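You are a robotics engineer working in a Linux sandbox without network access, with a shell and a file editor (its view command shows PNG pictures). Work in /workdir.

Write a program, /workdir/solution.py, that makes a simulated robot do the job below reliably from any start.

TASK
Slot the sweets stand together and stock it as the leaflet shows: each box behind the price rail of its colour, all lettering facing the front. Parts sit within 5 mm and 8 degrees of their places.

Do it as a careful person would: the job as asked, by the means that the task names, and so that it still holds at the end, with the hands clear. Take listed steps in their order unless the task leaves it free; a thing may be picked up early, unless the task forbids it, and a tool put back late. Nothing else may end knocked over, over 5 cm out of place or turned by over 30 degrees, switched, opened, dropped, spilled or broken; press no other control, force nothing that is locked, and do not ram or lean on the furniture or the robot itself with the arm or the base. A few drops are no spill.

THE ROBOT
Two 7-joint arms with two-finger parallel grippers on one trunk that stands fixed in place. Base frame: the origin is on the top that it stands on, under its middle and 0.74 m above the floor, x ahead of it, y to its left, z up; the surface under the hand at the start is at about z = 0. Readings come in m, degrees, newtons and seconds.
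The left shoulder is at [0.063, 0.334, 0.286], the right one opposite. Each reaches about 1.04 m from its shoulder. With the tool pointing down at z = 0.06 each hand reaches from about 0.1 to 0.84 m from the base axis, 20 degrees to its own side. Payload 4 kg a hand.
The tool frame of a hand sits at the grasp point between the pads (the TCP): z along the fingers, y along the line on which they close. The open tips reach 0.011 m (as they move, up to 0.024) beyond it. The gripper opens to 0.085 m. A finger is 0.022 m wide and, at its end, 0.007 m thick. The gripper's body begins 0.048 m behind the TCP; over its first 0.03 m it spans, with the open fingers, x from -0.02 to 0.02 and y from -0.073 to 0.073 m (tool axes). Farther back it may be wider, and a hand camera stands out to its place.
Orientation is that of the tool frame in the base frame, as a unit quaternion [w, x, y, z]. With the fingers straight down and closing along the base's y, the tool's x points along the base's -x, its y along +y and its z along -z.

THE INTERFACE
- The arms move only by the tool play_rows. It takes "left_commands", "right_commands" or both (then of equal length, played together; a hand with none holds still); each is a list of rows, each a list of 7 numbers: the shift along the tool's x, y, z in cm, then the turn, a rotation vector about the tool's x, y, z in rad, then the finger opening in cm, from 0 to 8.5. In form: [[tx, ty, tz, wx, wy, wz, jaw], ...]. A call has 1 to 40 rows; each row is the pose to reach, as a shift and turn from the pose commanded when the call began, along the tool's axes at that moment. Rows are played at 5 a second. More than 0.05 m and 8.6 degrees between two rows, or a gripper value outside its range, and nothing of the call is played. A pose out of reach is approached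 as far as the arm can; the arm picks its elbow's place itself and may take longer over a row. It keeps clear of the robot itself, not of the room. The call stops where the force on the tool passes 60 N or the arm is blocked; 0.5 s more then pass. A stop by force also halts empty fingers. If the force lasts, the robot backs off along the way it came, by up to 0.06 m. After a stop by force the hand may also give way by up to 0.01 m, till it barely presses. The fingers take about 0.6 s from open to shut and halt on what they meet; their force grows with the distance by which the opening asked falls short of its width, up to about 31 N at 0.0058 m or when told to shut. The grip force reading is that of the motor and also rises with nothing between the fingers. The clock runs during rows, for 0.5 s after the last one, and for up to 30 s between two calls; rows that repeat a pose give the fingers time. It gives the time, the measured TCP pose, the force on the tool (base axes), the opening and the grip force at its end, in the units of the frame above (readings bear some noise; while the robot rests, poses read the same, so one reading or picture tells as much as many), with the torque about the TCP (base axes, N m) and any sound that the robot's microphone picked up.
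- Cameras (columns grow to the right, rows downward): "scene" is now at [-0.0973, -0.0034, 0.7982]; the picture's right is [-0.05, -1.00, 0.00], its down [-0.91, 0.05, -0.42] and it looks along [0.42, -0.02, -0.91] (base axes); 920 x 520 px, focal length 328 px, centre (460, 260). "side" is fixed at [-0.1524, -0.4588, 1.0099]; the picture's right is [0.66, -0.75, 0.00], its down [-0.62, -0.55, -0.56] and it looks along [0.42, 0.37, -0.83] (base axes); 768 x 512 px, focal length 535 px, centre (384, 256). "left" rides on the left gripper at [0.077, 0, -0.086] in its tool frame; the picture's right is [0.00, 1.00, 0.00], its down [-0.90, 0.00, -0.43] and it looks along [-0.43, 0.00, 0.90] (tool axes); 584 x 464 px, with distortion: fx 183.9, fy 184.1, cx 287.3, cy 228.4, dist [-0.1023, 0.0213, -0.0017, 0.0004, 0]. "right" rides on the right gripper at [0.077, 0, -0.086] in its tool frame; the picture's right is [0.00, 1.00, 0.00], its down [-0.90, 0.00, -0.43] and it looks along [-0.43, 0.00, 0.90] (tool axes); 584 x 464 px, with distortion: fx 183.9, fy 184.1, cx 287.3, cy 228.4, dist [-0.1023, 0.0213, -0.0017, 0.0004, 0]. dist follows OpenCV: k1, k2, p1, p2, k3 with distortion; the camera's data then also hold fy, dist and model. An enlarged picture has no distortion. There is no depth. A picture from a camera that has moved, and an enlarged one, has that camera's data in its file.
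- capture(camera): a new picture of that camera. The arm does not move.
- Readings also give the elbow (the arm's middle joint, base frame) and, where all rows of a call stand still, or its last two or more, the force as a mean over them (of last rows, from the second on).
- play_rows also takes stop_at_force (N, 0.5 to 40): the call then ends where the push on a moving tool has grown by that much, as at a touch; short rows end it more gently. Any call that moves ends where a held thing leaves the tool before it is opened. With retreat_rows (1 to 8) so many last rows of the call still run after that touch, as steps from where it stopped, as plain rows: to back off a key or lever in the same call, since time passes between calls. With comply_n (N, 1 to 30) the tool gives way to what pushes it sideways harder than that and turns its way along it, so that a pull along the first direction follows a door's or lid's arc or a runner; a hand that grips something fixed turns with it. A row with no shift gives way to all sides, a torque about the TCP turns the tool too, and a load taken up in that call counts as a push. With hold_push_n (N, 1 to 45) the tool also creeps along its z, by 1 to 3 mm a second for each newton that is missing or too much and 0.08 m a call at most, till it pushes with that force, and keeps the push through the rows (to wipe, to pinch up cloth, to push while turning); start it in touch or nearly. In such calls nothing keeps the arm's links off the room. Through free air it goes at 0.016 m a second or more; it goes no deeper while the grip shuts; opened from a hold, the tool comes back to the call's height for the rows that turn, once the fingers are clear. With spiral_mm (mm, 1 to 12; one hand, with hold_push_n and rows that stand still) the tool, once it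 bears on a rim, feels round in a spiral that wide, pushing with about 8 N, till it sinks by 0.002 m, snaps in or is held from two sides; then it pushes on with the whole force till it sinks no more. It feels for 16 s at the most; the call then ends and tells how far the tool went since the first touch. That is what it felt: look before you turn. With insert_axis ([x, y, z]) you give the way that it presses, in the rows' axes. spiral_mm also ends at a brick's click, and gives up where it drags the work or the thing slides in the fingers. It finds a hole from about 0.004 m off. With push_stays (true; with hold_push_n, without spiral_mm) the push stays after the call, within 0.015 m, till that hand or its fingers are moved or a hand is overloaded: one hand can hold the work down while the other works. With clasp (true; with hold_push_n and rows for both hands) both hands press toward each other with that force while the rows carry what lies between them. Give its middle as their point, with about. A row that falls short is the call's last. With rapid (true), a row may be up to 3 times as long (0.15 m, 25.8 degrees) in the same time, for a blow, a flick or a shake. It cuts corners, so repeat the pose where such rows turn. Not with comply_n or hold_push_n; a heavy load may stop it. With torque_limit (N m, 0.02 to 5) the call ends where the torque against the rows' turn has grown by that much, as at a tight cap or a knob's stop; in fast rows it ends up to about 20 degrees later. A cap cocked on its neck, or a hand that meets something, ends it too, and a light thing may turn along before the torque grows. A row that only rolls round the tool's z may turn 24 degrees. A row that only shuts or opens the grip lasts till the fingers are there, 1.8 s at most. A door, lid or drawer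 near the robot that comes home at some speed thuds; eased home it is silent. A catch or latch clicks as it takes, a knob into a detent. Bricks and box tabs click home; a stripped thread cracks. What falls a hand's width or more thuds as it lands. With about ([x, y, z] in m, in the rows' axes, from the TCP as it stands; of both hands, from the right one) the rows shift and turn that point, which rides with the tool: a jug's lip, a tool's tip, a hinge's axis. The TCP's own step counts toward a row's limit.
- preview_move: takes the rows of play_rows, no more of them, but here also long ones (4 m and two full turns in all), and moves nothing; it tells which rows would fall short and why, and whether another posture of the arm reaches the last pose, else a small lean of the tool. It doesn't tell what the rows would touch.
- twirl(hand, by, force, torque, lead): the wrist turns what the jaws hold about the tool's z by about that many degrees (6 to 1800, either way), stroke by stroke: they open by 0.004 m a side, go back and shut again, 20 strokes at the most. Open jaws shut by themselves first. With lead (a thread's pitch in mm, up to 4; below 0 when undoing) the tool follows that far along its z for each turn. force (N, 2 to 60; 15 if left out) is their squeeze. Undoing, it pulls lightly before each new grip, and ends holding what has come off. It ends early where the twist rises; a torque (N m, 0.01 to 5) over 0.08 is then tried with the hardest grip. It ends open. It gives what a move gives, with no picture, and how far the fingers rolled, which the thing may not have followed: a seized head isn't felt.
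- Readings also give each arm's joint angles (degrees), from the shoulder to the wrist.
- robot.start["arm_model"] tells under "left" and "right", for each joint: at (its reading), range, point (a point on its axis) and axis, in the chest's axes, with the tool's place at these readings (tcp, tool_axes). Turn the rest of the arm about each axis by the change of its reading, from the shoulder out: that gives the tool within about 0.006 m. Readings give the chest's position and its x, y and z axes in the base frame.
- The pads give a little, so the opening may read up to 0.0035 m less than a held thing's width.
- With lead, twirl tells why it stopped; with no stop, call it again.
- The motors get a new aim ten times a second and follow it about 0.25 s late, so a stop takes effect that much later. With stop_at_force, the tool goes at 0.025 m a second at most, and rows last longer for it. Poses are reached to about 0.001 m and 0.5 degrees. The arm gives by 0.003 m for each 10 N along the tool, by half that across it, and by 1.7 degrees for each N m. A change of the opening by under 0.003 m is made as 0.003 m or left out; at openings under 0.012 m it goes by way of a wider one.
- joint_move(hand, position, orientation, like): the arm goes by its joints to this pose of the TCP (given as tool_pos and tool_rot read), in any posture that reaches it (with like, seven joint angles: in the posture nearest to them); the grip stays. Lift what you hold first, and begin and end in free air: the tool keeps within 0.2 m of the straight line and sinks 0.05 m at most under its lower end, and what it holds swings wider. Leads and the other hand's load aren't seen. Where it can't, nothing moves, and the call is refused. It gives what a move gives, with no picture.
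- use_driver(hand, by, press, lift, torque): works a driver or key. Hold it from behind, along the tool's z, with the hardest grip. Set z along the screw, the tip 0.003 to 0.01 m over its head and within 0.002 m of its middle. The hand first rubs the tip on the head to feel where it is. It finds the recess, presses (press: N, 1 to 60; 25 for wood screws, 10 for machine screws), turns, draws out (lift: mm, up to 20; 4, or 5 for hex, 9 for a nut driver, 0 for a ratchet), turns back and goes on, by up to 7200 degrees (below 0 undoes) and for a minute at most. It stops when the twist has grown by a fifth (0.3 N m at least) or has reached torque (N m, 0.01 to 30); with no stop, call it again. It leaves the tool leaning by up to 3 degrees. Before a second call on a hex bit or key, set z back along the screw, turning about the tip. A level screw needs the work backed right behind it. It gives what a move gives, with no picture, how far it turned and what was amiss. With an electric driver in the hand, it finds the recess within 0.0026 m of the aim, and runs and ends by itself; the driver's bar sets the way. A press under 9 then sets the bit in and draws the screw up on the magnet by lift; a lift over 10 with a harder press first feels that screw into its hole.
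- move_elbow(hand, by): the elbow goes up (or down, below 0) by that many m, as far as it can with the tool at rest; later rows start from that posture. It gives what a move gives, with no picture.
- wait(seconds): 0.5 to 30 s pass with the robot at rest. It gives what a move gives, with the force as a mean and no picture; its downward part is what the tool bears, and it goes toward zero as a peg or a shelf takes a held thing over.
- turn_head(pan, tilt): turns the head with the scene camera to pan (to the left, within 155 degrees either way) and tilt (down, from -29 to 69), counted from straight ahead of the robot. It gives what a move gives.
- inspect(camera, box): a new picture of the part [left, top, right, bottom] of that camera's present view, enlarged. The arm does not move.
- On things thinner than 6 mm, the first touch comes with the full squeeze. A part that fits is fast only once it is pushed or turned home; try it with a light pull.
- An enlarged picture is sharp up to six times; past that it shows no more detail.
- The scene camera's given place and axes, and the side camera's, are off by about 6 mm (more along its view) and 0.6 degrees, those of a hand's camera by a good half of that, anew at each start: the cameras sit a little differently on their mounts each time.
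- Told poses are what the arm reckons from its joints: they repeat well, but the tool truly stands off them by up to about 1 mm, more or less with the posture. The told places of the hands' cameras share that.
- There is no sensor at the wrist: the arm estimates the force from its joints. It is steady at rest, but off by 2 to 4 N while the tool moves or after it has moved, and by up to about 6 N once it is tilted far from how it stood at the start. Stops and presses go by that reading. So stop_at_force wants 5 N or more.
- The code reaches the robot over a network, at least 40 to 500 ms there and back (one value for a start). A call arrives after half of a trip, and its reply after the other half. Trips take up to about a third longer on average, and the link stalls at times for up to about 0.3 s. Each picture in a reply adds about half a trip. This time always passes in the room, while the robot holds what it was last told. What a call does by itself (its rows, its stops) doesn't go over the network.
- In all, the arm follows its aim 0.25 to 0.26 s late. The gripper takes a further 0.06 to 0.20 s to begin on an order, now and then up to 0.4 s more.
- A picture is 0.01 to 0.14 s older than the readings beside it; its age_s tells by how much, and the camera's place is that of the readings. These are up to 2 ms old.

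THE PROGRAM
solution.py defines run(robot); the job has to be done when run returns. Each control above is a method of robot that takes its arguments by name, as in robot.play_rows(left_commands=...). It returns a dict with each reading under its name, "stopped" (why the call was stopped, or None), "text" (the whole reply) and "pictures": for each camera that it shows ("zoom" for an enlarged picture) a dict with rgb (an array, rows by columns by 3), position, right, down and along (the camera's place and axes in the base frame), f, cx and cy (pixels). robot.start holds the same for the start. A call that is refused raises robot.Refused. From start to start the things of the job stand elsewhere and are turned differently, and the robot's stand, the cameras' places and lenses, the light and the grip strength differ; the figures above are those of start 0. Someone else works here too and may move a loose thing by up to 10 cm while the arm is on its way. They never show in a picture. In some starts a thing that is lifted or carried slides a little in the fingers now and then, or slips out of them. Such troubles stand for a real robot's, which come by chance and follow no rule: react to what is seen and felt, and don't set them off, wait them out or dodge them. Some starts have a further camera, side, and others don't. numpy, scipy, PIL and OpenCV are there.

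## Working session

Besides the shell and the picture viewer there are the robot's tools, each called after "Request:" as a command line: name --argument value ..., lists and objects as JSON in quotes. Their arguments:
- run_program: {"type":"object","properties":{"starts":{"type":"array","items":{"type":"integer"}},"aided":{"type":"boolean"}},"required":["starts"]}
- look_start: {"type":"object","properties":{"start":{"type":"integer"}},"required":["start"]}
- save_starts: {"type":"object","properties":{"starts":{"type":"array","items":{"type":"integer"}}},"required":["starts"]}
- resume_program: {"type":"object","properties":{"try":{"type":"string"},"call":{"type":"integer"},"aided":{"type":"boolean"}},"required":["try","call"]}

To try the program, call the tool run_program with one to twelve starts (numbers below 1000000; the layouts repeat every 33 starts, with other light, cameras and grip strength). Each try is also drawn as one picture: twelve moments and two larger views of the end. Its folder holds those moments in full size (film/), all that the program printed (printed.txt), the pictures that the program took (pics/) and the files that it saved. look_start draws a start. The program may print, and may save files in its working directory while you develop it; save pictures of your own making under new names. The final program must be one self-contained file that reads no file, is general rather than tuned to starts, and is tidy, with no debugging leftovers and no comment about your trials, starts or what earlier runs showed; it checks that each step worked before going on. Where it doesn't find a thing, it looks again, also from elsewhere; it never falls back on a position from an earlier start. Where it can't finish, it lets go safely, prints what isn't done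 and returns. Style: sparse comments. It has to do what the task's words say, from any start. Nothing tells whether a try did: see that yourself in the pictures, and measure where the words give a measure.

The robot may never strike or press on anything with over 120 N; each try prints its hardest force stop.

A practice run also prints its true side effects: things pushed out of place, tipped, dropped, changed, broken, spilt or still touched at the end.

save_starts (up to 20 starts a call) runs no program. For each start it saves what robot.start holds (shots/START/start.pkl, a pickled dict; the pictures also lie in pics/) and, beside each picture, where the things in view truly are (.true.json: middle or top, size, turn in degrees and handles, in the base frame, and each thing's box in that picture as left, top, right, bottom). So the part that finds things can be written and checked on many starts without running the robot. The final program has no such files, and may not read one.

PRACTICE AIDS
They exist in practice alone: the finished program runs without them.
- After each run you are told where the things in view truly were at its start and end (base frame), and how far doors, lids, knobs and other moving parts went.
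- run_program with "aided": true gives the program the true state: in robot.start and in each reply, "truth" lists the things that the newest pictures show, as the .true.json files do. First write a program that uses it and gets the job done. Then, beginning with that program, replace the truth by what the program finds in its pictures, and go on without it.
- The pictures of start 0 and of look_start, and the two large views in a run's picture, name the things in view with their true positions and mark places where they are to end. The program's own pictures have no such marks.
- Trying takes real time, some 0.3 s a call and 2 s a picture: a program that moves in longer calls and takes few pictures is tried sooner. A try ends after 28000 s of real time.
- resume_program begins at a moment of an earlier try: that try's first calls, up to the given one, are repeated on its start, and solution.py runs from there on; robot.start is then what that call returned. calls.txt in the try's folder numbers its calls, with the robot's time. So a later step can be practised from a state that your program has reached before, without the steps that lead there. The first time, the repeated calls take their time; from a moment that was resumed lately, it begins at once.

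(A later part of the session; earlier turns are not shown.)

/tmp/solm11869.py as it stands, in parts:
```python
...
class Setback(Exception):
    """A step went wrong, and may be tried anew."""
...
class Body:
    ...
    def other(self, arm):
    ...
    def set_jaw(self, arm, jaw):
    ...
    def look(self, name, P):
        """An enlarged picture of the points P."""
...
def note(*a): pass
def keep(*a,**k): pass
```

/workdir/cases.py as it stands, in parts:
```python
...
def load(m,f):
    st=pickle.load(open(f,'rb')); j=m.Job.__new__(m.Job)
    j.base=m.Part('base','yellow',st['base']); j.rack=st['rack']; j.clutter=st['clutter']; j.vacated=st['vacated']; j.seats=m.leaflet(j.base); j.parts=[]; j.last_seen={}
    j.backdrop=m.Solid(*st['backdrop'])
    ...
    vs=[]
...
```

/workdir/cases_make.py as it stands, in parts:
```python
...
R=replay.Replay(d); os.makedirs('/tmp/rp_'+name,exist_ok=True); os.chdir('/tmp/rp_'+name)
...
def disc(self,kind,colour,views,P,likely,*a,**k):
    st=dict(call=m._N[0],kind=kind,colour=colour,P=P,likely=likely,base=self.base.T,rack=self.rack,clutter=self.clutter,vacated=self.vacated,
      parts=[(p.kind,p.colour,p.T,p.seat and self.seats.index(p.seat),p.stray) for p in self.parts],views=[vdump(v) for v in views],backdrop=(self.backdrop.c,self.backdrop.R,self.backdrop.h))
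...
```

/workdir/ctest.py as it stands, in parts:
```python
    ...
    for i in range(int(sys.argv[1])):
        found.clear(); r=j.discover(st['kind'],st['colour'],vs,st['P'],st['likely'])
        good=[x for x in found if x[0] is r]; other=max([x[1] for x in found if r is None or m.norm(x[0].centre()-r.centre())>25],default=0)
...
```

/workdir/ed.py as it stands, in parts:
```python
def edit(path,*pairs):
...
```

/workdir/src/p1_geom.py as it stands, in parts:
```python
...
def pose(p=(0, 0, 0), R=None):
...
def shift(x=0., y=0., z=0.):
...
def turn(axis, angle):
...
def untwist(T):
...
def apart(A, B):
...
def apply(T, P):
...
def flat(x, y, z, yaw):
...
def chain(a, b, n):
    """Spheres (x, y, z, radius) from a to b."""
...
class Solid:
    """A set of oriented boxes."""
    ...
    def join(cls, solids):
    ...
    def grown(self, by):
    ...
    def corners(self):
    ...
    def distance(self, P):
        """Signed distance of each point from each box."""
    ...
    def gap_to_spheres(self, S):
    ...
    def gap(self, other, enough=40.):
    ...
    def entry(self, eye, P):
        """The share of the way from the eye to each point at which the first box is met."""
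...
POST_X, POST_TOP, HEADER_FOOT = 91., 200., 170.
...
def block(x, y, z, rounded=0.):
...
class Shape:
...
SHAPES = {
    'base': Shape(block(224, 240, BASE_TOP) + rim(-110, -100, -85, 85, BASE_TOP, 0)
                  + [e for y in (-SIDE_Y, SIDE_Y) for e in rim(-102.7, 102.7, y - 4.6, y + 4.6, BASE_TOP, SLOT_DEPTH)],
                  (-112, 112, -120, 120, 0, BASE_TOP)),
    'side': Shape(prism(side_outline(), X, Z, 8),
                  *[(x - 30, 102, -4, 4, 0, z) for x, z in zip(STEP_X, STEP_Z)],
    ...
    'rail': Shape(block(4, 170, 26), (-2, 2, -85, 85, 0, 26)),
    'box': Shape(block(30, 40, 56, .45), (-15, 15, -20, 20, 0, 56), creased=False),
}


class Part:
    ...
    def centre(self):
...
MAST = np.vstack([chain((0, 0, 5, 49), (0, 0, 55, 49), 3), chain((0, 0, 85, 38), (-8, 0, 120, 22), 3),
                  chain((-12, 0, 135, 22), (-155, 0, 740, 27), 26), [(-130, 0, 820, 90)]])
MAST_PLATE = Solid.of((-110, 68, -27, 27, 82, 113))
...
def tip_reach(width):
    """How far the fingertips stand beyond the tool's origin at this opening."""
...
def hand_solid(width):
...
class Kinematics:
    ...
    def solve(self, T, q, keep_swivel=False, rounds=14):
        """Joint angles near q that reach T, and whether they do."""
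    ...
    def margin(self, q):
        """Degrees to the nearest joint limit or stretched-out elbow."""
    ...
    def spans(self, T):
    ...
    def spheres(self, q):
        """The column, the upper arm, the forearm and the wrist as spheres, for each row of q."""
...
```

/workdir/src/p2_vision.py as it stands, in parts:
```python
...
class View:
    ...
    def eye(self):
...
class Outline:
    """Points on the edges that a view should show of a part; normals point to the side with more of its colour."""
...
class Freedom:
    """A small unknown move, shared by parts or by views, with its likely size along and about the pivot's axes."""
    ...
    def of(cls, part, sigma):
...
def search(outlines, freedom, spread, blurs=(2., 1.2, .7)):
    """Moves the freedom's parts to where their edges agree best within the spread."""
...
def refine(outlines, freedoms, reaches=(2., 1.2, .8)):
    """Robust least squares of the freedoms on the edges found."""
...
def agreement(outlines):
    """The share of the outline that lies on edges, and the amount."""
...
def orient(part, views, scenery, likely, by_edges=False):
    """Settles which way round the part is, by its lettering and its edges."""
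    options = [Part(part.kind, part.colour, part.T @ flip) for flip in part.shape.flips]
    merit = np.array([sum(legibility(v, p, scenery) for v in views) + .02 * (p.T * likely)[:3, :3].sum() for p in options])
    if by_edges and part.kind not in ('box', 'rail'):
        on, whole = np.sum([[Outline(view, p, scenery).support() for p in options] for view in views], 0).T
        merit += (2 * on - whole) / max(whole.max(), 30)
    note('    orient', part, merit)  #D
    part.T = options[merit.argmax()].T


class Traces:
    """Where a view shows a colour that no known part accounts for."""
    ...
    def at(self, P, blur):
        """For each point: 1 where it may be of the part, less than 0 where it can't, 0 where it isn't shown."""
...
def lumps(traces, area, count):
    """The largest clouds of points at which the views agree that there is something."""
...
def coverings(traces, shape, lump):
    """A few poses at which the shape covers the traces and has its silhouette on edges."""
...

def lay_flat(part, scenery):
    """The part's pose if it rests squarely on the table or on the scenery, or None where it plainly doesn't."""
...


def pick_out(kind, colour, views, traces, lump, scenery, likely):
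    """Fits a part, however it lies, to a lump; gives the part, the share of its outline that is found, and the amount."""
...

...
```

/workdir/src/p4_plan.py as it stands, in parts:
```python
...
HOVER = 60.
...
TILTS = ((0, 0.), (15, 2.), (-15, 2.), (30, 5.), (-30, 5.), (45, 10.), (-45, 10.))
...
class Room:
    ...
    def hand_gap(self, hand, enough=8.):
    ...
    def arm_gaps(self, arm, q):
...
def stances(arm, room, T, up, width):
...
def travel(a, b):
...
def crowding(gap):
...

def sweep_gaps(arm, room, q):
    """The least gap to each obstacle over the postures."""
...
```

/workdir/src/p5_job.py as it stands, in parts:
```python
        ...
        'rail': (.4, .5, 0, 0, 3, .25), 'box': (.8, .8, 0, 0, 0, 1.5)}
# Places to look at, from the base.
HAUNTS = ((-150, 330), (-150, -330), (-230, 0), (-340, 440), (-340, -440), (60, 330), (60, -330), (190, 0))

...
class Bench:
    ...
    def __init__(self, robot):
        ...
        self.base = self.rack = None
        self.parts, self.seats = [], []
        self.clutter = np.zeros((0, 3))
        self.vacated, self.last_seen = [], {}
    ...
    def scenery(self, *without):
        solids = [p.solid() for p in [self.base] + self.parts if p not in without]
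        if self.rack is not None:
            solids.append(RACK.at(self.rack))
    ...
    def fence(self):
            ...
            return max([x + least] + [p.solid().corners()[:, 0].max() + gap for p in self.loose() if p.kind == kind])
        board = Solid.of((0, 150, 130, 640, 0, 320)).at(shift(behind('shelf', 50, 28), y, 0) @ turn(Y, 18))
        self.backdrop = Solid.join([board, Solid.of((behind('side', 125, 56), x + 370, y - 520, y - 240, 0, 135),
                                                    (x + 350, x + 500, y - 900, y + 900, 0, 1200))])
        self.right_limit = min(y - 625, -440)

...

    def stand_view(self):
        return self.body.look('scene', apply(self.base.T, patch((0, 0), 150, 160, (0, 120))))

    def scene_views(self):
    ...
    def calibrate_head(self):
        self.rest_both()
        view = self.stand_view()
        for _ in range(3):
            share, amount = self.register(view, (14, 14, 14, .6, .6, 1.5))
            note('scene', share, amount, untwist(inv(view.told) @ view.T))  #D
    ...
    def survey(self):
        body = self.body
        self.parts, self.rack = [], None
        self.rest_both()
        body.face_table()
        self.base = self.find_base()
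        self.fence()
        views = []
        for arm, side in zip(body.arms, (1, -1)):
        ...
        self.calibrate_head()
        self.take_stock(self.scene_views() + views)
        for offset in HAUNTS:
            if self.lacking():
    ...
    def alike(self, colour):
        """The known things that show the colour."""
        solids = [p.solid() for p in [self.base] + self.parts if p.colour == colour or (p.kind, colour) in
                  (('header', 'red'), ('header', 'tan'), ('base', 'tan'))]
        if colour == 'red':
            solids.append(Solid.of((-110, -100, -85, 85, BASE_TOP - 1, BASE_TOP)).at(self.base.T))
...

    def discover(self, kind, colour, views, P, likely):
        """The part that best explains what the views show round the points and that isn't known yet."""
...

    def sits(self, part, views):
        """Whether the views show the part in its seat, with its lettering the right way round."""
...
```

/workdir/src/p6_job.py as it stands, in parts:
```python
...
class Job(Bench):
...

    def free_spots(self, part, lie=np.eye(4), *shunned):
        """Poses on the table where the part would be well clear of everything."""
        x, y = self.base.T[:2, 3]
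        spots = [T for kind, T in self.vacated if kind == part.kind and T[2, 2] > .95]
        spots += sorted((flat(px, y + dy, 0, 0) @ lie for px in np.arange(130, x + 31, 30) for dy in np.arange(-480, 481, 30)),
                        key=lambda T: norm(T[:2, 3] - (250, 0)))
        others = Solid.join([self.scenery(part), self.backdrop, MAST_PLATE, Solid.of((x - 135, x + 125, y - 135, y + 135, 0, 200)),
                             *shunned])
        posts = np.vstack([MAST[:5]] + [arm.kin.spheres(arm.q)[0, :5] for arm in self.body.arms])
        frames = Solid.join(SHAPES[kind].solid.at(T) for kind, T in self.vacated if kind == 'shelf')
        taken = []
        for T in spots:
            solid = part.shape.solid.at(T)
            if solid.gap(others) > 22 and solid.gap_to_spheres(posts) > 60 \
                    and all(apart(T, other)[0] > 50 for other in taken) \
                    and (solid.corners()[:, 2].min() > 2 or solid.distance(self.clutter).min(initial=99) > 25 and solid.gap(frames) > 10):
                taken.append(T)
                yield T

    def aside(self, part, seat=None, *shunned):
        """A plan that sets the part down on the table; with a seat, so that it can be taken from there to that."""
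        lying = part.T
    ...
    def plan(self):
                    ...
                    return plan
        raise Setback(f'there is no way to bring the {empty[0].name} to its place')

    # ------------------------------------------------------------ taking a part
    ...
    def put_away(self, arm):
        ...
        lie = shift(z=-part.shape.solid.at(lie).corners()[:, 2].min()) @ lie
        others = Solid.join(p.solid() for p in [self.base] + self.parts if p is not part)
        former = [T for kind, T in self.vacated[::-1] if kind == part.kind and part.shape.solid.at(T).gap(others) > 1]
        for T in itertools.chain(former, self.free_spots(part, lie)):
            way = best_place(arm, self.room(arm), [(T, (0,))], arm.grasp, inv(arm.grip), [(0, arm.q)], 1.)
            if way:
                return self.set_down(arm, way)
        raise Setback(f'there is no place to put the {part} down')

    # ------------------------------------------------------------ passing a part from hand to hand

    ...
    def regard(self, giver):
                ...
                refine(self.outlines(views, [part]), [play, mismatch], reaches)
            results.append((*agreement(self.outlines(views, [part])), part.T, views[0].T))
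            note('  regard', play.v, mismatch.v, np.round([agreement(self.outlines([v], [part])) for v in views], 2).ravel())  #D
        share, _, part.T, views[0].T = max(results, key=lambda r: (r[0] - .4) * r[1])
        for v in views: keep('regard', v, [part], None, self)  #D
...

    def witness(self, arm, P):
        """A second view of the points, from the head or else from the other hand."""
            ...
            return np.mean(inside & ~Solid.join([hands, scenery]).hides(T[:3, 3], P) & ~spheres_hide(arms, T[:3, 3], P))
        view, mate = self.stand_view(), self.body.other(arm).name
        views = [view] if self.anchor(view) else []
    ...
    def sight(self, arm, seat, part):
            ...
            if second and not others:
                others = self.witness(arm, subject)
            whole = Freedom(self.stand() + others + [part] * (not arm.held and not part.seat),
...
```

View /workdir/m.png

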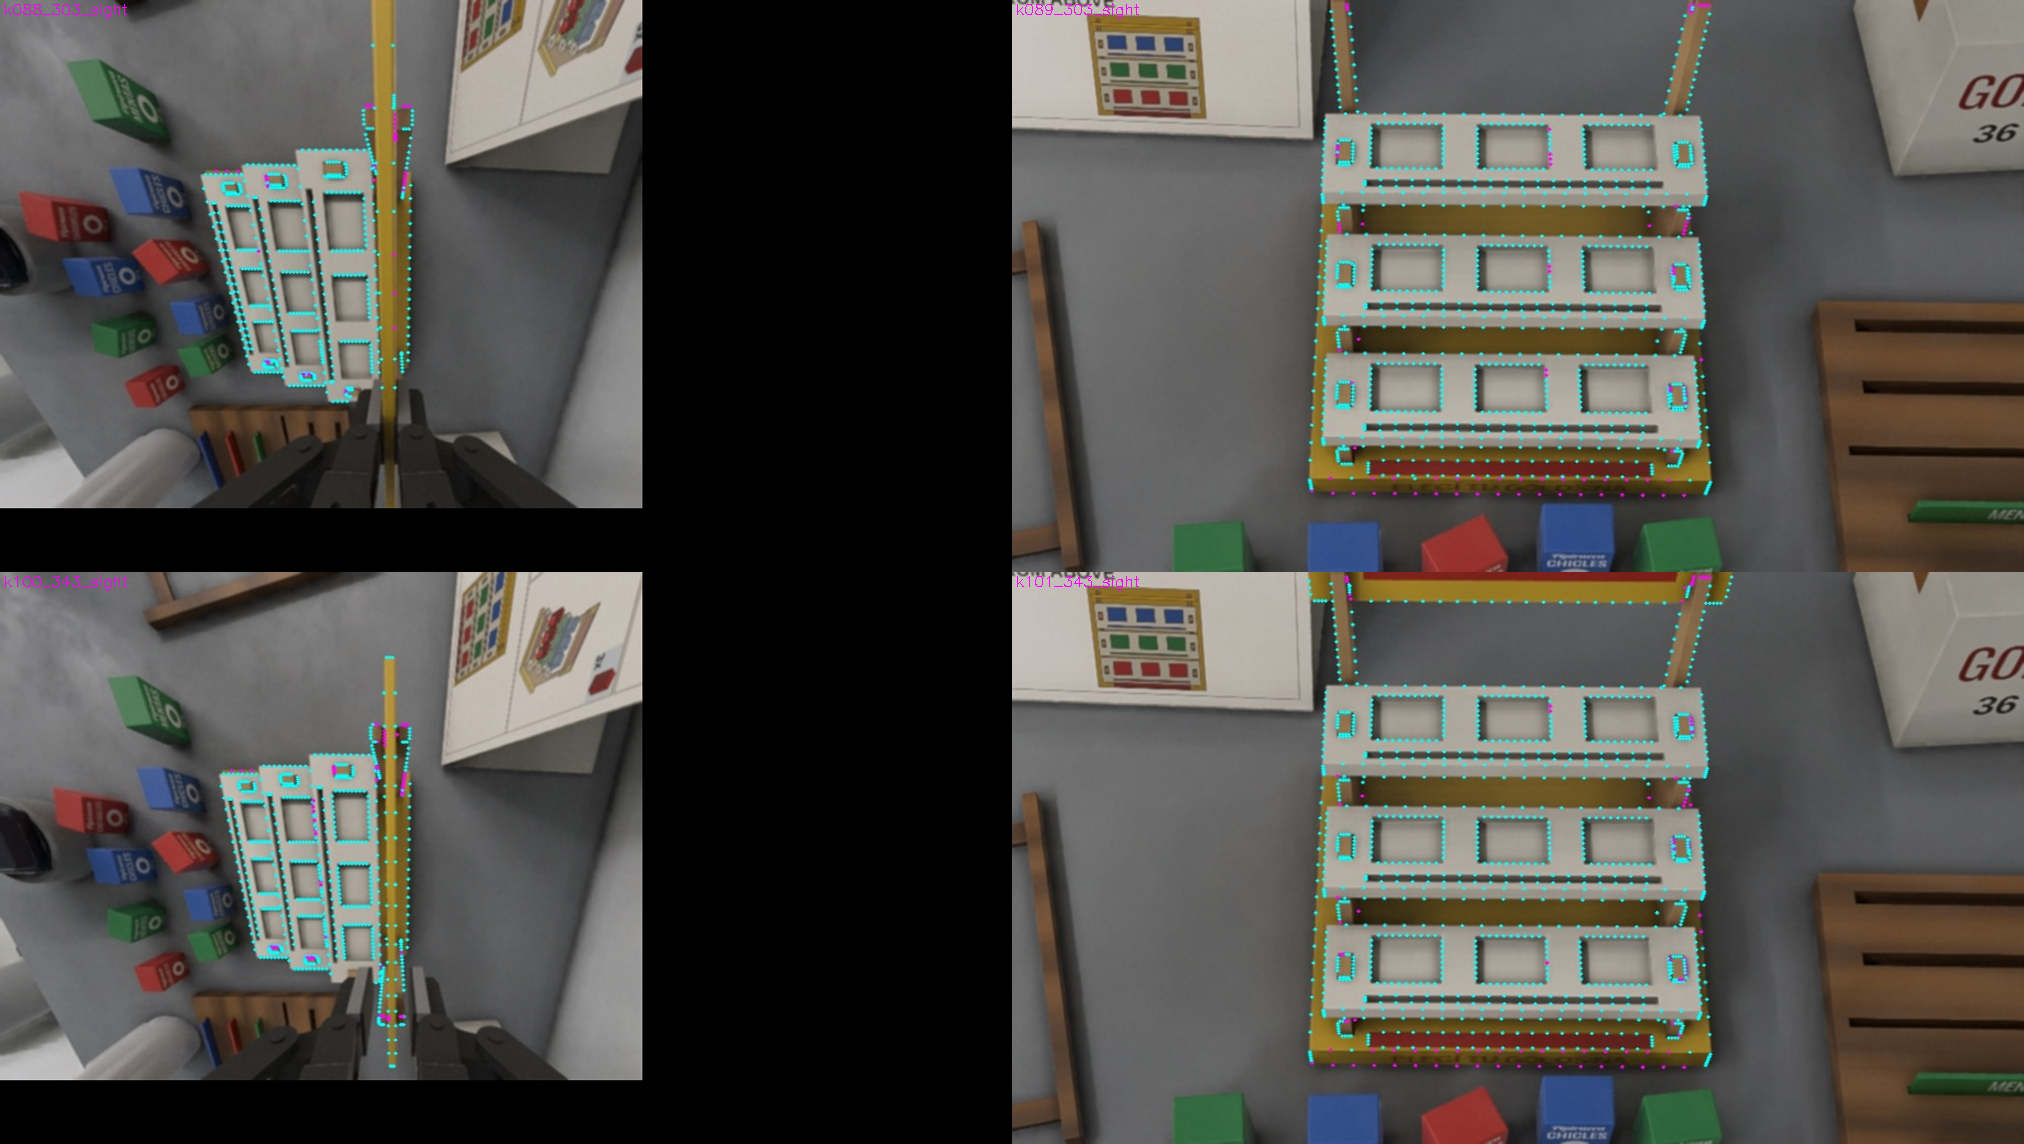

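```bash
cd /workdir && cat > /tmp/e2.py <<'EOF'
from ed import edit
edit('src/p1_geom.py',
"""(-15, 15, -20, 20, 0, 56), creased=False),
""", """(-15, 15, -20, 20, 0, 56), creased=False),
    'carton': Shape(block(146, 198, 126), (-73, 73, -99, 99, 0, 126), creased=False),
    'leaflet': Shape(block(3, 420, 310), (-1.5, 60, -210, 210, 0, 310), creased=False),
""")
edit('src/p2_vision.py',
("def pick_out(", None), '''def pick_out(kind, colour, views, starts, scenery, likely):
    """Fits a part, however it lies, from the best of the starts; gives it, the share of its outline found, and the amount."""
    def outlines():
        return [Outline(view, part, scenery) for view in views]

    results = []
    for T in starts:
        part = Part(kind, colour, T)
        for spread in (4, 2):
            orient(part, views, scenery, likely, True)
            freedom = Freedom.of(part, spread * part.shape.per_mm)
            search(outlines(), freedom, freedom.sigma)
            refine(outlines(), [freedom])
        results.append((part, *agreement(outlines())))
    part, share, amount = max(results, key=merit)
    resting = lay_flat(part, scenery)
    if resting is not None:
        part.T = resting
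        refine(outlines(), [Freedom([part], (2, 2, 0, 0, 0, 2), pose(part.centre()))])
    orient(part, views, scenery, likely, True)
    return part, share, amount
''',
'''def lay_flat(''', '''def merit(result):
    return (result[1] - .4) * result[2]


def lay_flat(''',
'''    merit = np.array([sum(legibility''', '''    worth = np.array([sum(legibility''',
'''        merit += (2 * on''', '''        worth += (2 * on''',
'''    note('    orient', part, merit)  #D
    part.T = options[merit.argmax()].T''', '''    note('    orient', part, worth)  #D
    part.T = options[worth.argmax()].T''')
edit('src/p5_job.py',
'''# Places to look at, from the base.
''', '''# The things behind the work: where to look for each, from the base, and how far round.
PROPS = {'carton': (flat(210, -360, 0, 0), (40, 40, 0, 0, 0, 8)), 'leaflet': (shift(135, 350) @ turn(Y, 27), (70, 40, 0, 0, 4, 5))}
# Places to look at, from the base.
''',
'''        self.parts, self.seats = [], []
''', '''        self.parts, self.props, self.seats = [], [], []
''',
'''        solids = [p.solid() for p in [self.base] + self.parts if p not in without]
        if self.rack''', '''        solids = [p.solid() for p in [self.base] + self.parts + self.props if p not in without]
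        if self.rack''',
('''        board = Solid.of((0, 150''', '''        self.right_limit = min'''), '''        zones = {'leaflet': Solid.of((0, 150, 130, 640, 0, 320)).at(shift(behind('shelf', 50, 28), y, 0) @ turn(Y, 18)),
                 'carton': Solid.of((behind('side', 125, 56), x + 370, y - 520, y - 240, 0, 135)),
                 'wall': Solid.of((x + 350, x + 500, y - 900, y + 900, 0, 1200))}
        zones.update({p.kind: p.solid().grown(4) for p in self.props})
        self.backdrop = Solid.join(zones.values())
''',
'''    def stand_view(self):
        return self.body.look('scene', apply(self.base.T, patch((0, 0), 150, 160, (0, 120))))
''', '''    def find_props(self, views):
        for kind, (place, spread) in PROPS.items():
            prop = Part(kind, 'white', self.base.T @ place)
            for scale, blurs in ((1, (6, 4, 3, 2)), (.12, (2, 1.2, .7))):
                freedom = Freedom([prop], np.multiply(spread, scale ** np.repeat((1, .6), 3)), pose(prop.T[:3, 3]))
                search(self.outlines(views, [prop]), freedom, freedom.sigma, blurs)
                refine(self.outlines(views, [prop]), [freedom])
            share, amount = agreement(self.outlines(views, [prop]))
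            note('prop', kind, untwist(inv(self.base.T) @ prop.T), round(share, 2), round(amount))  #D
            self.props += [prop] * bool(share > .4 and amount > 30)

    def stand_view(self, top=120):
        return self.body.look('scene', apply(self.base.T, np.vstack([patch((0, 0), 150, 160, (0, 120)),
                                                                     patch((POST_X, 0), 0, 120, [top])])))
''',
'''        self.parts, self.rack = [], None
''', '''        self.parts, self.props, self.rack = [], [], None
''',
'''        self.take_stock(self.scene_views() + views)
''', '''        overview = self.scene_views() + views
        self.take_stock(overview)
''',
'''        self.fence()
        self.clutter''', '''        self.find_props(overview)
        self.fence()
        self.clutter''',
'''        solids = [p.solid() for p in [self.base] + self.parts if p.colour == colour or (p.kind, colour) in
                  (('header', 'red'), ('header', 'tan'), ('base', 'tan'))]
''', '''        solids = [p.solid() for p in [self.base] + self.parts + self.props if p.colour == colour or p in self.props
                  or (p.kind, colour) in (('header', 'red'), ('header', 'tan'), ('base', 'tan'))]
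''',
('''    def discover(''', '''    def sits('''), '''    def discover(self, kind, colour, views, P, likely, least):
        """The part that best explains what the views show round the points and that isn't known yet."""
        if len(views) < 2:
            return None
        area, scenery = np.c_[P.min(0), P.max(0)][:2].ravel(), self.scenery()
        alike = {c: self.alike(c) for c in [colour] + ['red'] * (kind == 'header')}
        traces = [Traces(view, alike, area, scenery) for view in views]
        clouds, found = lumps(traces, area, 3), []
        for lump in [None] + clouds + 2 * clouds[:1]:
            starts = [likely] if lump is None else coverings(traces, SHAPES[kind], lump)
            part, share, amount = pick_out(kind, colour, views, starts, scenery, likely)
            note('  discover', kind, colour, np.round(part.centre()), round(share, 2), round(amount))  #D
            if share > least and amount > .2 * len(part.shape.points) and part.solid().gap(scenery.grown(-7)) > -4:
                found.append((part, share, amount))
                if share > .75 and amount > .45 * len(part.shape.points):
                    break
        best = max(found, key=merit, default=[None])[0]
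        for v in views: keep('discover', v, [best] * bool(best), best and untwist(best.T), self)  #D
        return best

    def seek(self, kind, colour):
        """Looks for a part however it lies, first where it was last, and then measures it from close by."""
        last = self.last_seen.get((kind, colour), self.base.T)
        for spot in [apply(last, SHAPES[kind].centre)[:2], *(self.base.T[:2, 3] + HAUNTS)]:
            P = patch(spot, 270, 270)
            self.rest_both()
            views = [self.body.look('scene', P)] + self.encircle(P, 470, 2)
            part = self.discover(kind, colour, views, P, last, .48)
            if not part:
                self.follow(views, self.loose())
                part = self.discover(kind, colour, views, P, last, .48)
            if part:
                P = part.shape.solid.grown(35).at(part.T).corners()
                self.parts.append(part)
                close = self.encircle(P, 260)
                self.parts.remove(part)
                part = self.discover(kind, colour, close, P, part.T, .6)
            if part:
                others, part.stray = self.loose(), True
                self.parts.append(part)
                self.follow(views + close, others)
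                return part
        raise Setback(f'a {colour} {kind} is not to be found')

''',
'''        view = self.stand_view()
        if not self.anchor(view):
            raise Setback('the stand is not in sight')''', '''        view = self.stand_view(max(120, *(p.solid().corners()[:, 2].max() for p in self.stand())))
        if not self.anchor(view):
            raise Setback('the stand is not in sight')''')
edit('src/p6_job.py',
"max(results, key=lambda r: (r[0] - .4) * r[1])", "max(results, key=merit)",
"results.append((*agreement(self.outlines(views, [part])), part.T, views[0].T))", "results.append((part.T, *agreement(self.outlines(views, [part])), views[0].T))",
"share, _, part.T, views[0].T =", "part.T, share, _, views[0].T =",
'''    def witness(self, arm, P):''', '''    def witness(self, arm, P, top):''',
'''self.stand_view(), self.body.other(arm).name''', '''self.stand_view(top), self.body.other(arm).name''',
'''self.witness(arm, subject)''', '''self.witness(arm, subject, own[:, 2].max() if part.kind == 'header' else 120)''',
('''    def free_spots(''', '''    def aside('''), '''    def free_spots(self, part, lie=np.eye(4), *shunned):
        """Poses on the table where the part would be clear of everything, the roomy ones first."""
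        x, y = self.base.T[:2, 3]
        spots = [T for kind, T in self.vacated if kind == part.kind and T[2, 2] > .95]
        spots += sorted((flat(px, y + dy, 0, yaw) @ lie for px in np.arange(70, x + 61, 30) for dy in np.arange(-510, 511, 30)
                         for yaw in (0, 90)), key=lambda T: norm(T[:2, 3] - (250, 0)))
        others = Solid.join([self.scenery(part), self.backdrop, MAST_PLATE, Solid.of((x - 135, x + 125, y - 135, y + 135, 0, 200)),
                             *shunned])
        posts = np.vstack([MAST[:5]] + [arm.kin.spheres(arm.q)[0, :5] for arm in self.body.arms])
        frames = Solid.join(SHAPES[kind].solid.at(T) for kind, T in self.vacated if kind == 'shelf' and T[2, 3] > 8)
        taken = []
        for room, T in itertools.product((22, 8), spots):
            solid = part.shape.solid.at(T)
            low = solid.corners().min(0)
            if low[0] > 2 * room and solid.gap(others) > room and solid.gap_to_spheres(posts) > 16 + 2 * room \\
                    and all(apart(T, other)[0] > 50 for other in taken) \\
                    and (low[2] > 2 or solid.distance(self.clutter).min(initial=99) > room + 3 and solid.gap(frames) > room - 12):
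                taken.append(T)
                yield T

''',
('''        others = Solid.join(p.solid() for p in [self.base] + self.parts if p is not part)
        former''', '''        raise Setback(f'there is no place to put'''), '''        others = Solid.join(p.solid() for p in [self.base] + self.parts if p is not part)
        former = [T for kind, T in self.vacated[::-1] if kind == part.kind and part.shape.solid.at(T).gap(others) > 1]
        for least in (1., -4.):
            for T in itertools.chain(former, self.free_spots(part, lie)):
                goals = [(T @ flip, (0,)) for flip in part.shape.flips[:1 if part.kind == 'side' else 4]]
                way = best_place(arm, self.room(arm), goals, arm.grasp, inv(arm.grip), [(0, arm.q)], least)
                if way:
                    return self.set_down(arm, way)
''',
'''        raise Setback(f'there is no way to bring the {empty[0].name} to its place')
''', '''        for part in sorted((p for p in self.loose() if p.stray), key=lambda p: p.kind != empty[0].kind):
            if self.drag(part):
                break
        raise Setback(f'there is no way to bring the {empty[0].name} to its place')

    def drag(self, part):
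        """Draws a part that offers no hold into the open, with the shut fingertips pressed on it."""
        body = self.body
        for move in escapes(part, self.room(body.arms[0], part, other=body.arms[1].rest()).solid):
            options = [(cost, arm, q, T) for arm in body.arms
                       for cost, q, T in presses(arm, self.room(arm, part, other=body.other(arm).rest()), part, move)]
            if options:
                _, arm, q, T = min(options, key=lambda o: o[0])
                note('drag', part, arm.name, move, np.round(untwist(T)))  #D
                self.rest(body.other(arm))
                body.set_jaw(arm, 0)
                self.go(arm, q)
                self.handled = part
                body.move(arm, shift(z=12) @ T)
                if not body.move(arm, shift(z=-5) @ T, 3, stop_at_force=5) and (arm.T - T)[2, 3] < 6:
                    body.move(arm, pose(move) @ arm.aim, 6, hold_push_n=7)
                    note('  dragged', untwist(inv(T) @ arm.T), arm.force)  #D
                    part.T, arm.aim = pose(move) @ part.T, arm.T
                body.move(arm, shift(z=HOVER) @ arm.aim, 20)
                return True
        return False
''')
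edit('src/p4_plan.py',
'''def sweep_gaps(''', '''def escapes(part, scenery):
    """Level shifts that leave a part with more room round it, the best first."""
    solid = part.solid()
    tall = scenery.corners()[:, 2].reshape(-1, 8).max(1) > solid.corners()[:, 2].min() + 3
    walls = Solid(scenery.c[tall], scenery.R[tall], scenery.h[tall])
    now, found = solid.gap(walls), []
    for angle, length in itertools.product(np.arange(0, 360, 10), (25, 45, 70, 100, 140)):
        move = turn(Z, angle)[:3, 0] * length
        if solid.at([pose(k * move) for k in np.linspace(.1, 1, 8)]).gap(walls) > min(now, 0) - 1.5:
            found.append((length / 10 - solid.at(pose(move)).gap(walls, 35.), move))
    return [move for cost, move in sorted(found, key=lambda r: r[0])[:12] if cost < -now]


def presses(arm, room, part, move):
    """Costs, hovering postures and tool poses for pressing on the top of a part while it makes the move."""
    solid, hand = part.solid(), hand_solid(0)
    middle = np.average(solid.c, 0, solid.h.prod(1))
    for offset in (0, 35, -35, 65, -65):
        top = middle + offset * part.T[:3, part.shape.size.argmax()] + 300 * Z
        spot = top - 300 * Z * solid.entry(top, (top - 400 * Z)[None])[0] * 4 / 3
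        for (tilt, toll), yaw in itertools.product(TILTS[:5], range(0, 360, 30) if spot[2] > 0 else ()):
            lift = 11 * np.sin(np.radians(abs(tilt)))
            T = flat(*spot + lift * Z, yaw) @ turn(Y, 180 + tilt) @ shift(z=-tip_reach(0))
            way = [shift(z=h) @ pose(k * move) @ T for h, k in ((HOVER, 0), (25, 0), (3, 0), (3, .3), (3, .6), (3, 1), (30, 1))]
            if arm.kin.spans(T) and (gap := room.hand_gap(hand.at(way))) > 2.5:
                for cost, q in stances(arm, room, T, Z, 0):
                    end, ok = arm.kin.solve(way[-2], q)
                    if ok[0] and arm.kin.margin(end)[0] > 8 and room.arm_gaps(arm, end).min() > 12:
                        yield cost + toll + crowding(gap) + abs(offset) / 12 + travel(arm.q, q) / 2, q, T


def sweep_gaps(''')
EOF
PYTHONPATH=/workdir python3 /tmp/e2.py && sed -i "s/j.parts=\[\];/j.parts=[]; j.props=[m.Part(k,'white',T) for k,T in st.get('props',[])];/" cases.py && sed -i "s/st\['P'\],st\['likely'\])/st['P'],st['likely'],.48)/" ctest.py && sed -i "s/st=dict(call=m._N\[0\],/st=dict(call=m._N[0],props=[(p.kind,p.T) for p in getattr(self,'props',[])],/" cases_make.py && python3 build.py dev && cat fake.py
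```

```text
"""Offline stand-in for the robot (no dynamics): python3 fake.py start [event ...]
events: drop:N[:lie] slide:N move:N base:N  (N = number of the pick), upto:K (seats), from:K (first K seats already filled), seed:S"""
import sys,os,pickle,shutil,itertools,time
import numpy as np,cv2
sys.path.insert(0,'/workdir')
import replay
from tr import truth
from numpy.linalg import inv,norm
from scipy.spatial.transform import Rotation
COL={'yellow':(200,160,40),'red':(150,35,30),'green':(30,115,55),'blue':(40,70,160),'tan':(165,125,85),'white':(190,188,180),
     'dark':(30,25,15),'wood':(95,62,35),'black':(35,35,35),'table':(100,102,106),'pocket':(150,148,142),'ink':(215,210,200)}
NAMES={'stepped side':('side','tan'),'white shelf':('shelf','white'),'gum box':('box','blue'),'mint box':('box','green'),'toffee box':('box','red'),
 'blue price rail':('rail','blue'),'green price rail':('rail','green'),'red price rail':('rail','red')}
def looks(m,kind,c):
    if kind=='base':
        return [((-112,112,-120,120,0,10),c),((-102.7,102.7,-103,103,10,10.1),'dark'),((-110,-100,-85,85,22,22.05),'red')]+[((*s,10,22),c) for s in
          [(-112,112,-93.4,93.4),(-112,112,102.6,120),(-112,112,-120,-102.6),(-112,-102.7,-103,103),(102.7,112,-103,103)]]
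    if kind=='shelf':
        out=[((-28,28,a,b,0,4),c) for a,b in((-93.25,93.25),(102.75,110),(-110,-102.75))]
        xs=(-28,-24,-19,-11.15,-8.7,8.7,21.15,28)
        for x0,x1 in zip(xs,xs[1:]):
            x=(x0+x1)/2; cuts=[]
            if -24<x<-19: cuts=[(-85.7,85.7,4.1,'dark')]
            if -11.15<x<21.15: cuts=[(y-21.15,y+21.15,6,'pocket') for y in(-62,0,62)]
            if abs(x)<8.7: cuts=[(-102.75,-93.25,0,None)]+cuts+[(93.25,102.75,0,None)]
            y=-110
            for a,b,h,k in cuts:
                out.append(((x0,x1,y,a,0,12),c)); y=b
                if k: out.append(((x0,x1,a,b,1,h),k))
            out.append(((x0,x1,y,110,0,12),c))
        return out
    S=m.SHAPES[kind].solid; out=[(tuple(np.c_[cc-h,cc+h].ravel()),c) for cc,h in zip(S.c,S.h)]
    if kind=='header': out+=[((-2.55,-2.5,-85,85,19,59),'red')]+[((-2.6,-2.55,y,y+9,28,50),'ink') for y in range(-70,70,20)]
    if kind=='rail': out+=[((-2.05,-2,y,y+4,11,22),'ink') for y in range(-45,45,9)]
    if kind=='box':
        out=[((-14.7,14.7,-19.7,19.7,.3,55.7),c)]
        for s in(-1,1):
            x=sorted((s*14.7,s*14.75))
            out+=[((*x,*r),'ink') for r in((-7,7,11,15),(-7,7,23,27),(-9,-5,13,25),(5,9,13,25),(-15,15,33,36),(-13,13,44,47))]
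    return out
FACES=[(0,1,3,2),(4,6,7,5),(0,4,5,1),(2,3,7,6),(0,2,6,4),(1,5,7,3)]
LIGHT=np.array([-.35,.2,.9])
def render(m,items,spheres,T,f,cx,cy,W,H,rng):
    k=2; f*=k; cx=(cx+.5)*k-.5; cy=(cy+.5)*k-.5; img=np.zeros((H*k,W*k,3),np.uint8)+110; zb=np.zeros((H*k,W*k),np.float32); Ti=inv(T)
    for solid,cols in items:
        C=m.apply(Ti,solid.corners()).reshape(-1,8,3)
        for b,c,R,col in zip(C,solid.c,solid.R,cols):
            if b[:,2].max()<8: continue
            for fi,fc in enumerate(FACES):
                nw=R[:,fi//2]*(1 if fi%2 else -1); n=Ti[:3,:3]@nw; P=b[list(fc)]; d=n@P[0]
                if d>-1e-3: continue
                if P[:,2].min()<8:
                    Q=[]
                    for p,q in zip(P,np.roll(P,-1,0)):
                        if p[2]>=8: Q.append(p)
                        if (p[2]>=8)!=(q[2]>=8): Q.append(p+(q-p)*(8-p[2])/(q[2]-p[2]))
                    if len(Q)<3: continue
                    P=np.array(Q)
                uv=P[:,:2]/P[:,2:]*f+(cx,cy)
                x0,y0=np.maximum(np.ceil(uv.min(0)),0).astype(int); x1,y1=np.minimum(np.floor(uv.max(0))+1,(W*k,H*k)).astype(int)
                if x1<=x0 or y1<=y0: continue
                u=np.arange(x0,x1,dtype=np.float32)[None]; v=np.arange(y0,y1,dtype=np.float32)[:,None]
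                w=np.float32(n[0]/f/d)*(u-np.float32(cx))+(np.float32(n[1]/f/d)*(v-np.float32(cy))+np.float32(n[2]/d))
                ok=w>zb[y0:y1,x0:x1]; e=np.roll(uv,-1,0)-uv; sg=np.sign((uv[:,0]*e[:,1]-uv[:,1]*e[:,0]).sum())
                for p,q in zip(np.float32(uv),np.float32(e*sg)): ok&=q[0]*(v-p[1])>=q[1]*(u-p[0])
                zb[y0:y1,x0:x1][ok]=w[ok]; img[y0:y1,x0:x1][ok]=np.array(COL[col])*(.62+.38*max(nw@LIGHT,-.3))
    for s,col in spheres:
        c=m.apply(Ti,s[:3]); r=s[3]*.85
        if c[2]<r+10 or norm(c[:2])>1.6*c[2]: continue
        x,y=c[:2]/c[2]*f+(cx,cy); r=r*f/c[2]; x0,y0=max(0,int(x-r)),max(0,int(y-r)); x1,y1=min(W*k,int(x+r)),min(H*k,int(y+r))
        if x1<=x0 or y1<=y0: continue
        v,u=np.ogrid[y0:y1,x0:x1]; ok=((u-x)**2+(v-y)**2<r*r)&(1/c[2]>zb[y0:y1,x0:x1]); zb[y0:y1,x0:x1][ok]=1/c[2]; img[y0:y1,x0:x1][ok]=col
    img=cv2.GaussianBlur(cv2.resize(img,(W,H),interpolation=cv2.INTER_AREA),(0,0),.7)
    return np.uint8(np.clip(img+1.5*rng.standard_normal(img.shape,dtype=np.float32),0,255))
LIES={'up':(0,0,0),'front':(0,90,0),'back':(0,-90,0),'left':(90,0,0),'right':(-90,0,0),'down':(180,0,0)}
KLIES={'box':list(LIES),'rail':['front','back'],'header':['front','back'],'side':['left','right'],'shelf':['up','down','down','front']}
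class Fake:
    class Refused(Exception): pass
    def __init__(s,m,start,events):
        s.m=m; s.ev=[e.split(':') for e in events]; opt={e[0]:int(e[1]) for e in s.ev}; s.opt=opt
        s.rng=np.random.default_rng(start+1000*opt.get('seed',0)); s.t=0; s.picks=0; s.pending=[]; s.said=set(); s.calls=0
        s.st=st=pickle.load(open(f'/workdir/shots/{start}/start.pkl','rb'))
        b=pickle.load(open('/workdir/bases.pkl','rb'))[start]
        s.base=m.Part('base','yellow',m.flat(*b[:2,3],0,0)); s.parts=[]
        os.chdir('/workdir'); tt=truth(start)
        for t in tt:
            k,c=NAMES[t['name']]; T=m.flat(*(1000*np.array(t['centre'])),t['yaw']+(0 if k=='side' else 90))
            if k=='shelf' and t['tilt']>2: T=T@m.turn(m.Y,t['tilt'])
            s.parts.append(m.Part(k,c,T@m.shift(*-m.SHAPES[k].centre)))
        g=[p for p in s.parts if (p.kind,p.colour)==('rail','green')][0]
        s.rack=m.flat(*m.apply(g.T,(44,0,0))[:2],0,m.heading(g.T)); s.parts.append(m.Part('header','yellow',s.rack@m.shift(z=6)))
        x,y=s.base.T[:2,3]
        s.fixed=m.Solid.of((x+140,x+290,y-480,y-265,0,130))
        for kind,c,n in m.KIT:
            while sum((p.kind,p.colour)==(kind,c) for p in s.parts)<n:
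                p=m.Part(kind,c,np.eye(4)); s.parts.append(p); s.scatter(p,(x-180,y),'up',12)
        s.seats=m.leaflet(s.base)
        for seat in s.seats: seat.part=m.Part(seat.kind,seat.colour,seat.goal())
        for seat in s.seats[:opt.get('from',0)]: [p for p in s.parts if (p.kind,p.colour)==(seat.kind,seat.colour) and not p.seat][0].seat=seat
        for p in s.parts:
            if p.seat: p.T=p.seat.part.T
        s.arms={n:m.Arm(st,n) for n in m.HANDS}
        s.mount={n:inv(a.T)@m.told_pose(st['pictures'][n]) for n,a in s.arms.items()}
        for a in s.arms.values(): a.T=a.aim=a.kin.forward(a.q)[0][0]; a.err=m.twist(s.rng.normal(size=6)*(.4,.4,.3,0,0,0))
        s.off={n:m.twist(s.rng.normal(size=6)*np.array((2,2,4,.2,.2,.2))*(1.5 if n=='scene' else 1)) for n in('scene',*m.HANDS)}
        s.head=m.pose((-98.4,0,797.2),Rotation.from_matrix(np.array([[0,-1,0],[-.9144,0,-.4048],[.4048,0,-.9144]]).T).as_matrix())
        s.start=dict(st,**s.reply()); s.start['pictures']={n:dict(st['pictures'][n],**s.axes(s.told(n))) for n in s.off}
        for p in s.start['pictures'].values(): p['rgb']=np.zeros_like(p['rgb'])+110
    def say(s,*a):
        k=' '.join(str(x) for x in a if not isinstance(x,float))
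        if k not in s.said: s.said.add(k); s.m.note('SIM',*a); print('  SIM',s.calls,*[round(x,1) if isinstance(x,float) else x for x in a],flush=True)
    def others(s,*wo):
        m=s.m; return m.Solid.join([p.solid() for p in [s.base]+s.parts if p not in wo]+[s.fixed,m.MAST_PLATE,m.Solid.of((-155,101,-126,126,0,5.5)).at(s.rack)])
    def scatter(s,p,xy,lie,clear=1):
        m=s.m; O=m.Solid.join([s.others(p),m.Solid.of((-60,60,-60,60,0,99),(0,120,270,390,0,99),(0,120,-390,-270,0,99))])
        for i in range(3000):
            T=m.flat(*(xy+s.rng.normal(size=2)*(15+i/6)),0,s.rng.uniform(0,360))@m.twist((0,0,0,*LIES[lie]))@m.shift(*-p.shape.centre)
            p.T=m.shift(z=-p.shape.solid.at(T).corners()[:,2].min())@T
            if p.solid().gap(O)>clear and 60<p.centre()[0]<s.base.T[0,3]+60: return
    def axes(s,T): return dict(position=T[:3,3]/1000,right=T[:3,0],down=T[:3,1],along=T[:3,2])
    def told(s,n): return s.head if n=='scene' else s.arms[n].T@s.mount[n]
    def reply(s,stopped=None,dt=0):
        s.t+=dt; s.calls+=1; r={'stopped':stopped,'text':'','t':s.t,'pictures':{}}
        for n,a in s.arms.items():
            x,y,z,w=Rotation.from_matrix(a.T[:3,:3]).as_quat()
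            r.update({f'{n}_tool_pos':a.T[:3,3]/1000,f'{n}_tool_rot':[w,x,y,z],f'{n}_joint angles':a.q.copy(),f'{n}_grip_width':a.width/1000,f'{n}_ft_force':[0,0,0]})
        return r
    def true(s,a): return a.err@a.T
    def put(s,a,q):
        m=s.m; a.q=q; a.T=a.kin.forward(q)[0][0]; T=s.true(a); mate=[b for b in s.arms.values() if b is not a][0]
        if a.held:
            a.held.T=T@a.grip; a.way+=norm(T[:3,3]-a.last); a.last=T[:3,3]
            for e in list(s.pending):
                if e[0] in('drop','slide') and a.way>e[-1]:
                    s.pending.remove(e); p=a.held
                    if e[0]=='slide':
                        d=T[:3,:3].T@-m.Z*(1,0,1); a.grip=m.pose(d*(6 if p.kind in('rail','shelf') else 14))@a.grip; s.say('slide',p,s.picks)
                    else:
                        a.held=None; a.width=a.jaw; lie=e[2] if len(e)>3 else s.rng.choice(KLIES[p.kind]); s.scatter(p,p.centre()[:2],lie); s.say('DROP',p,lie,p.centre().round())
        hand=m.hand_solid(a.width).at(T); S=a.kin.spheres(q)[0]
        near=[p for p in [s.base]+s.parts if norm(p.centre()-T[:3,3])<400 and p is not a.held]
        for p in near:
            g=min(hand.gap(p.solid(),2.),p.solid().gap_to_spheres(S[10:])+4)
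            if g<-.8: s.say('HIT hand',a.name,p,s.picks,float(g))
            if a.held and a.held.solid().gap(p.solid(),2.)<(-16.5 if p.seat or p is s.base else -1): s.say('HIT held',a.held,p,s.picks)
        g=min(hand.gap(m.Solid.join([s.fixed,m.MAST_PLATE,m.hand_solid(mate.width).at(s.true(mate))])),hand.corners()[:,2].min()+1,hand.gap_to_spheres(np.vstack([m.MAST,mate.kin.spheres(mate.q)[0]]))+3,m.sphere_gaps(S[10:],np.vstack([m.MAST,mate.kin.spheres(mate.q)[0]])).min()+5)
        if g<0: s.say('HIT room',a.name,s.picks,float(g))
    def jaw(s,a,w):
        m=s.m; T=s.true(a); mate=[b for b in s.arms.values() if b is not a][0]; before=a.jaw; a.jaw=w
        if a.held and w>a.width+.5:
            p,a.held=a.held,None; a.width=w
            if mate.held is p: mate.grip=inv(s.true(mate))@p.T; return
            for seat in s.seats:
                if (seat.kind,seat.colour)==(p.kind,p.colour):
                    e=m.untwist(inv(seat.nearest(p.T))@p.T)
                    if norm(e[:3])<25:
                        if abs(e[:2]).max()<2 and -4<e[2]<seat.depth-1 and abs(e[[3,5]]).max()<2.5 and abs(e[4])<6: p.T=seat.nearest(p.T); p.seat=seat; return
                        s.say('MISPLACED',seat.name,e.round(1))
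            R=p.T[:3,:3]; i=abs(R[2]).argmax(); low=p.solid().corners()[:,2].min()
            if abs(R[2,i])>.97 and -4<low<16:
                up=R[:,i]*np.sign(R[2,i]); c=p.centre(); p.T=m.pose(c)@m.twist((0,0,0,*np.degrees(np.cross(up,m.Z))))@m.pose(-c)@p.T
                if low<5: p.T=m.shift(z=-p.solid().corners()[:,2].min())@p.T
            else: s.scatter(p,p.centre()[:2],s.rng.choice(KLIES[p.kind])); s.say('FELL',p,s.picks,float(low))
        elif not a.held:
            if w<a.width:
                tip=m.tip_reach(w); G=np.stack(np.meshgrid(np.linspace(-10,10,5),np.arange(-a.width/2,a.width/2,.1),tip-np.r_[3.5,5,7,10,15,22,30]),-1).reshape(-1,3)
                for p in s.parts:
                    if norm(p.centre()-T[:3,3])>200: continue
                    I=G[p.solid().distance(m.apply(T,G)).min(0)<=0]
                    if len(I)>3 and np.ptp(I[:,1])>w:
                        if mate.held is not p:
                            R=p.T[:3,:3]; i=abs(T[:3,1]@R).argmax(); ax=R[:,i]*np.sign(T[:3,1]@R[:,i]); c=m.apply(T,I.mean(0))
                            p.T=m.pose(c)@m.twist((0,0,0,*np.degrees(np.cross(ax,T[:3,1]))))@m.pose(-c)@p.T
                            I=G[p.solid().distance(m.apply(T,G)).min(0)<=0]
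                            p.T=m.pose(-T[:3,1]*(I[:,1].max()+I[:,1].min())/2)@p.T
                        a.width=np.ptp(I[:,1]); a.held=p; p.seat=None; a.grip=inv(T)@p.T; a.way=0; a.last=T[:3,3]; s.picks+=1
                        s.pending=[e+[s.rng.uniform(30,330)] for e in s.ev if int(e[1])==s.picks and e[0] in('drop','slide')]
                        return
            a.width=w
    def meddle(s,a):
        m=s.m
        for e in list(s.ev):
            if e[0]=='move' and int(e[1])==s.picks+1 and a.T[2,3]<190 and not a.held and a.jaw<80:
                p=min(s.parts,key=lambda p:norm(p.centre()-a.T[:3,3]+(0,0,80)))
                if not p.seat: s.ev.remove(e); s.scatter(p,p.centre()[:2]+m.unit(s.rng.normal(size=2))*70,'up',8); s.say('MOVED',p,p.centre().round())
            if e[0]=='base' and int(e[1])==s.picks and a.held:
                s.ev.remove(e); D=s.base.T@m.flat(*s.rng.uniform(0,1,2)*(30,-20)+(10,0),0,s.rng.uniform(-10,10))@inv(s.base.T)
                for p in [s.base]+[p for p in s.parts if p.seat]+[x.part for x in s.seats]: p.T=D@p.T
                s.say('BASE MOVED',m.untwist(s.base.T).round())
    def targets(s,k):
        for n,a in s.arms.items():
            if k.get(n+'_commands'): return a,[(a.aim@s.m.twist(np.r_[np.array(r[:3])*10,np.degrees(r[3:6])]),r[6]*10) for r in k[n+'_commands']]
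    def play_rows(s,**k):
        a,rows=s.targets(k); last=a.aim
        assert len(rows)<=40
        for T,w in rows:
            v=s.m.untwist(inv(last)@T); last=T
            if norm(v[:3])>50 or norm(v[3:])>(24 if norm(v[:5])<.01 else 8.6) or not 0<=w<=85: raise s.Refused('row too long %s'%v)
        for T,w in rows:
            q,ok=a.kin.solve(T,a.q)
            if not ok[0] or (q[0]<a.kin.limit[:,0]).any() or (q[0]>a.kin.limit[:,1]).any(): s.say('out of reach',s.picks); a.aim=a.T; return s.reply('short',1)
            a.aim=T; s.put(a,q[0]); s.jaw(a,w); s.meddle(a)
        return s.reply(None,.5+.2*len(rows))
    def preview_move(s,**k):
        a,rows=s.targets(k); q=a.q
        for T,w in rows:
            q,ok=a.kin.solve(T,q)
            if not ok[0]: return {f'{a.name} hand would fall short':True}
        return {}
    def joint_move(s,hand,position,orientation,like):
        a=s.arms[hand]; goal=np.array(like); d=abs(goal-a.q).max()
        for q in np.linspace(a.q,goal,int(d/4)+2)[1:]: s.put(a,q); s.meddle(a)
        a.aim=a.T; return s.reply(None,1+d/25)
    def wait(s,seconds): return s.reply(None,seconds)
    def turn_head(s,pan,tilt): return s.reply(None,1)
    def capture(s,camera):
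        r=s.reply(); r['pictures']={camera:dict(s.start['pictures'][camera],**s.axes(s.told(camera)))}; return r
    def inspect(s,camera,box):
        m=s.m; L=s.st['pictures'][camera]; H,W=L['rgb'].shape[:2]; l,t,r,b=box
        assert 0<=l<r<=W and 0<=t<b<=H,box
        P=np.array([(l,t),(r,t),(l,b),(r,b)],float); K=np.array([[L['f'],0,L['cx']],[0,L['f'],L['cy']],[0,0,1]])
        xy=cv2.undistortPoints(P[:,None],K,np.array(L.get('dist',np.zeros(5)),float))[:,0]
        lo,hi=xy.min(0),xy.max(0); f=min(W/(hi-lo)[0],H/(hi-lo)[1]); cx,cy=np.array((W,H))/2-f*(lo+hi)/2
        items=[]
        def add(spec,T): items.append((m.Solid.of(*[x[0] for x in spec]).at(T),[x[1] for x in spec]))
        add([((-300,1500,-1500,1500,-20,0),'table')],np.eye(4)); items.append((s.fixed,['white'])); items.append((m.MAST_PLATE.grown(-3),['black']))
        add([((a+4,a+40,-126,126,0,16),'wood') for a in(-176,-132,-88,-44,0,44)]+[((-155,101,-126,126,0,5.5),'dark')],s.rack)
        for p in [s.base]+s.parts: add(looks(m,p.kind,p.colour),p.T)
        spheres=[(x,60) for x in m.MAST[:-4]]
        for a in s.arms.values():
            h=m.hand_solid(a.width).grown(-.5).at(s.true(a)); h=m.Solid(*(np.delete(x,[4,5,6] if a.name==camera else [],0) for x in(h.c,h.R,h.h))); items.append((h,['black']*len(h.c))); spheres+=[(x,170) for x in a.kin.spheres(a.q)[0]]
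        T=s.told(camera); true=(T if camera=='scene' else s.arms[camera].err@T)@s.off[camera]
        out=s.reply(None,.3); out['pictures']={'zoom':dict(s.axes(T),f=f,cx=cx,cy=cy,rgb=render(m,items,spheres,true,f,cx,cy,W,H,s.rng))}
        return out
if __name__=='__main__':
    start=int(sys.argv[1]); d='/workdir/out/'+'_'.join(sys.argv[1:]).replace(':','')
    shutil.rmtree(d,ignore_errors=True); os.makedirs(d); os.chdir(d); m=replay.module(); R=Fake(m,start,sys.argv[2:]); os.chdir(d)
    k0,k1=R.opt.get('from',0),R.opt.get('upto',18)
    if k0 or k1<18:
        take,survey=m.Job.take_stock,m.Job.survey
        def quick(job):
            job.base=m.Part('base','yellow',R.base.T.copy()); job.seats=m.leaflet(job.base); job.rack=R.rack; job.body.face_table()
            for n,c in job.body.cameras.items(): c.offset=R.off[n]
            for p in R.parts:
                q=m.Part(p.kind,p.colour,p.T.copy()); job.parts.append(q)
                if p.seat: q.seat=job.seats[R.seats.index(p.seat)]; q.seat.part=q
            job.fence(); job.seats=job.seats[:k1]
            for a in job.body.arms: job.rest(a)
        m.Job.survey=quick
    m.run(R)
    print('RESULT',sys.argv[1:],'seated %d of %d'%(sum(p.seat is not None for p in R.parts),k1),'picks',R.picks,'calls',R.calls)
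```

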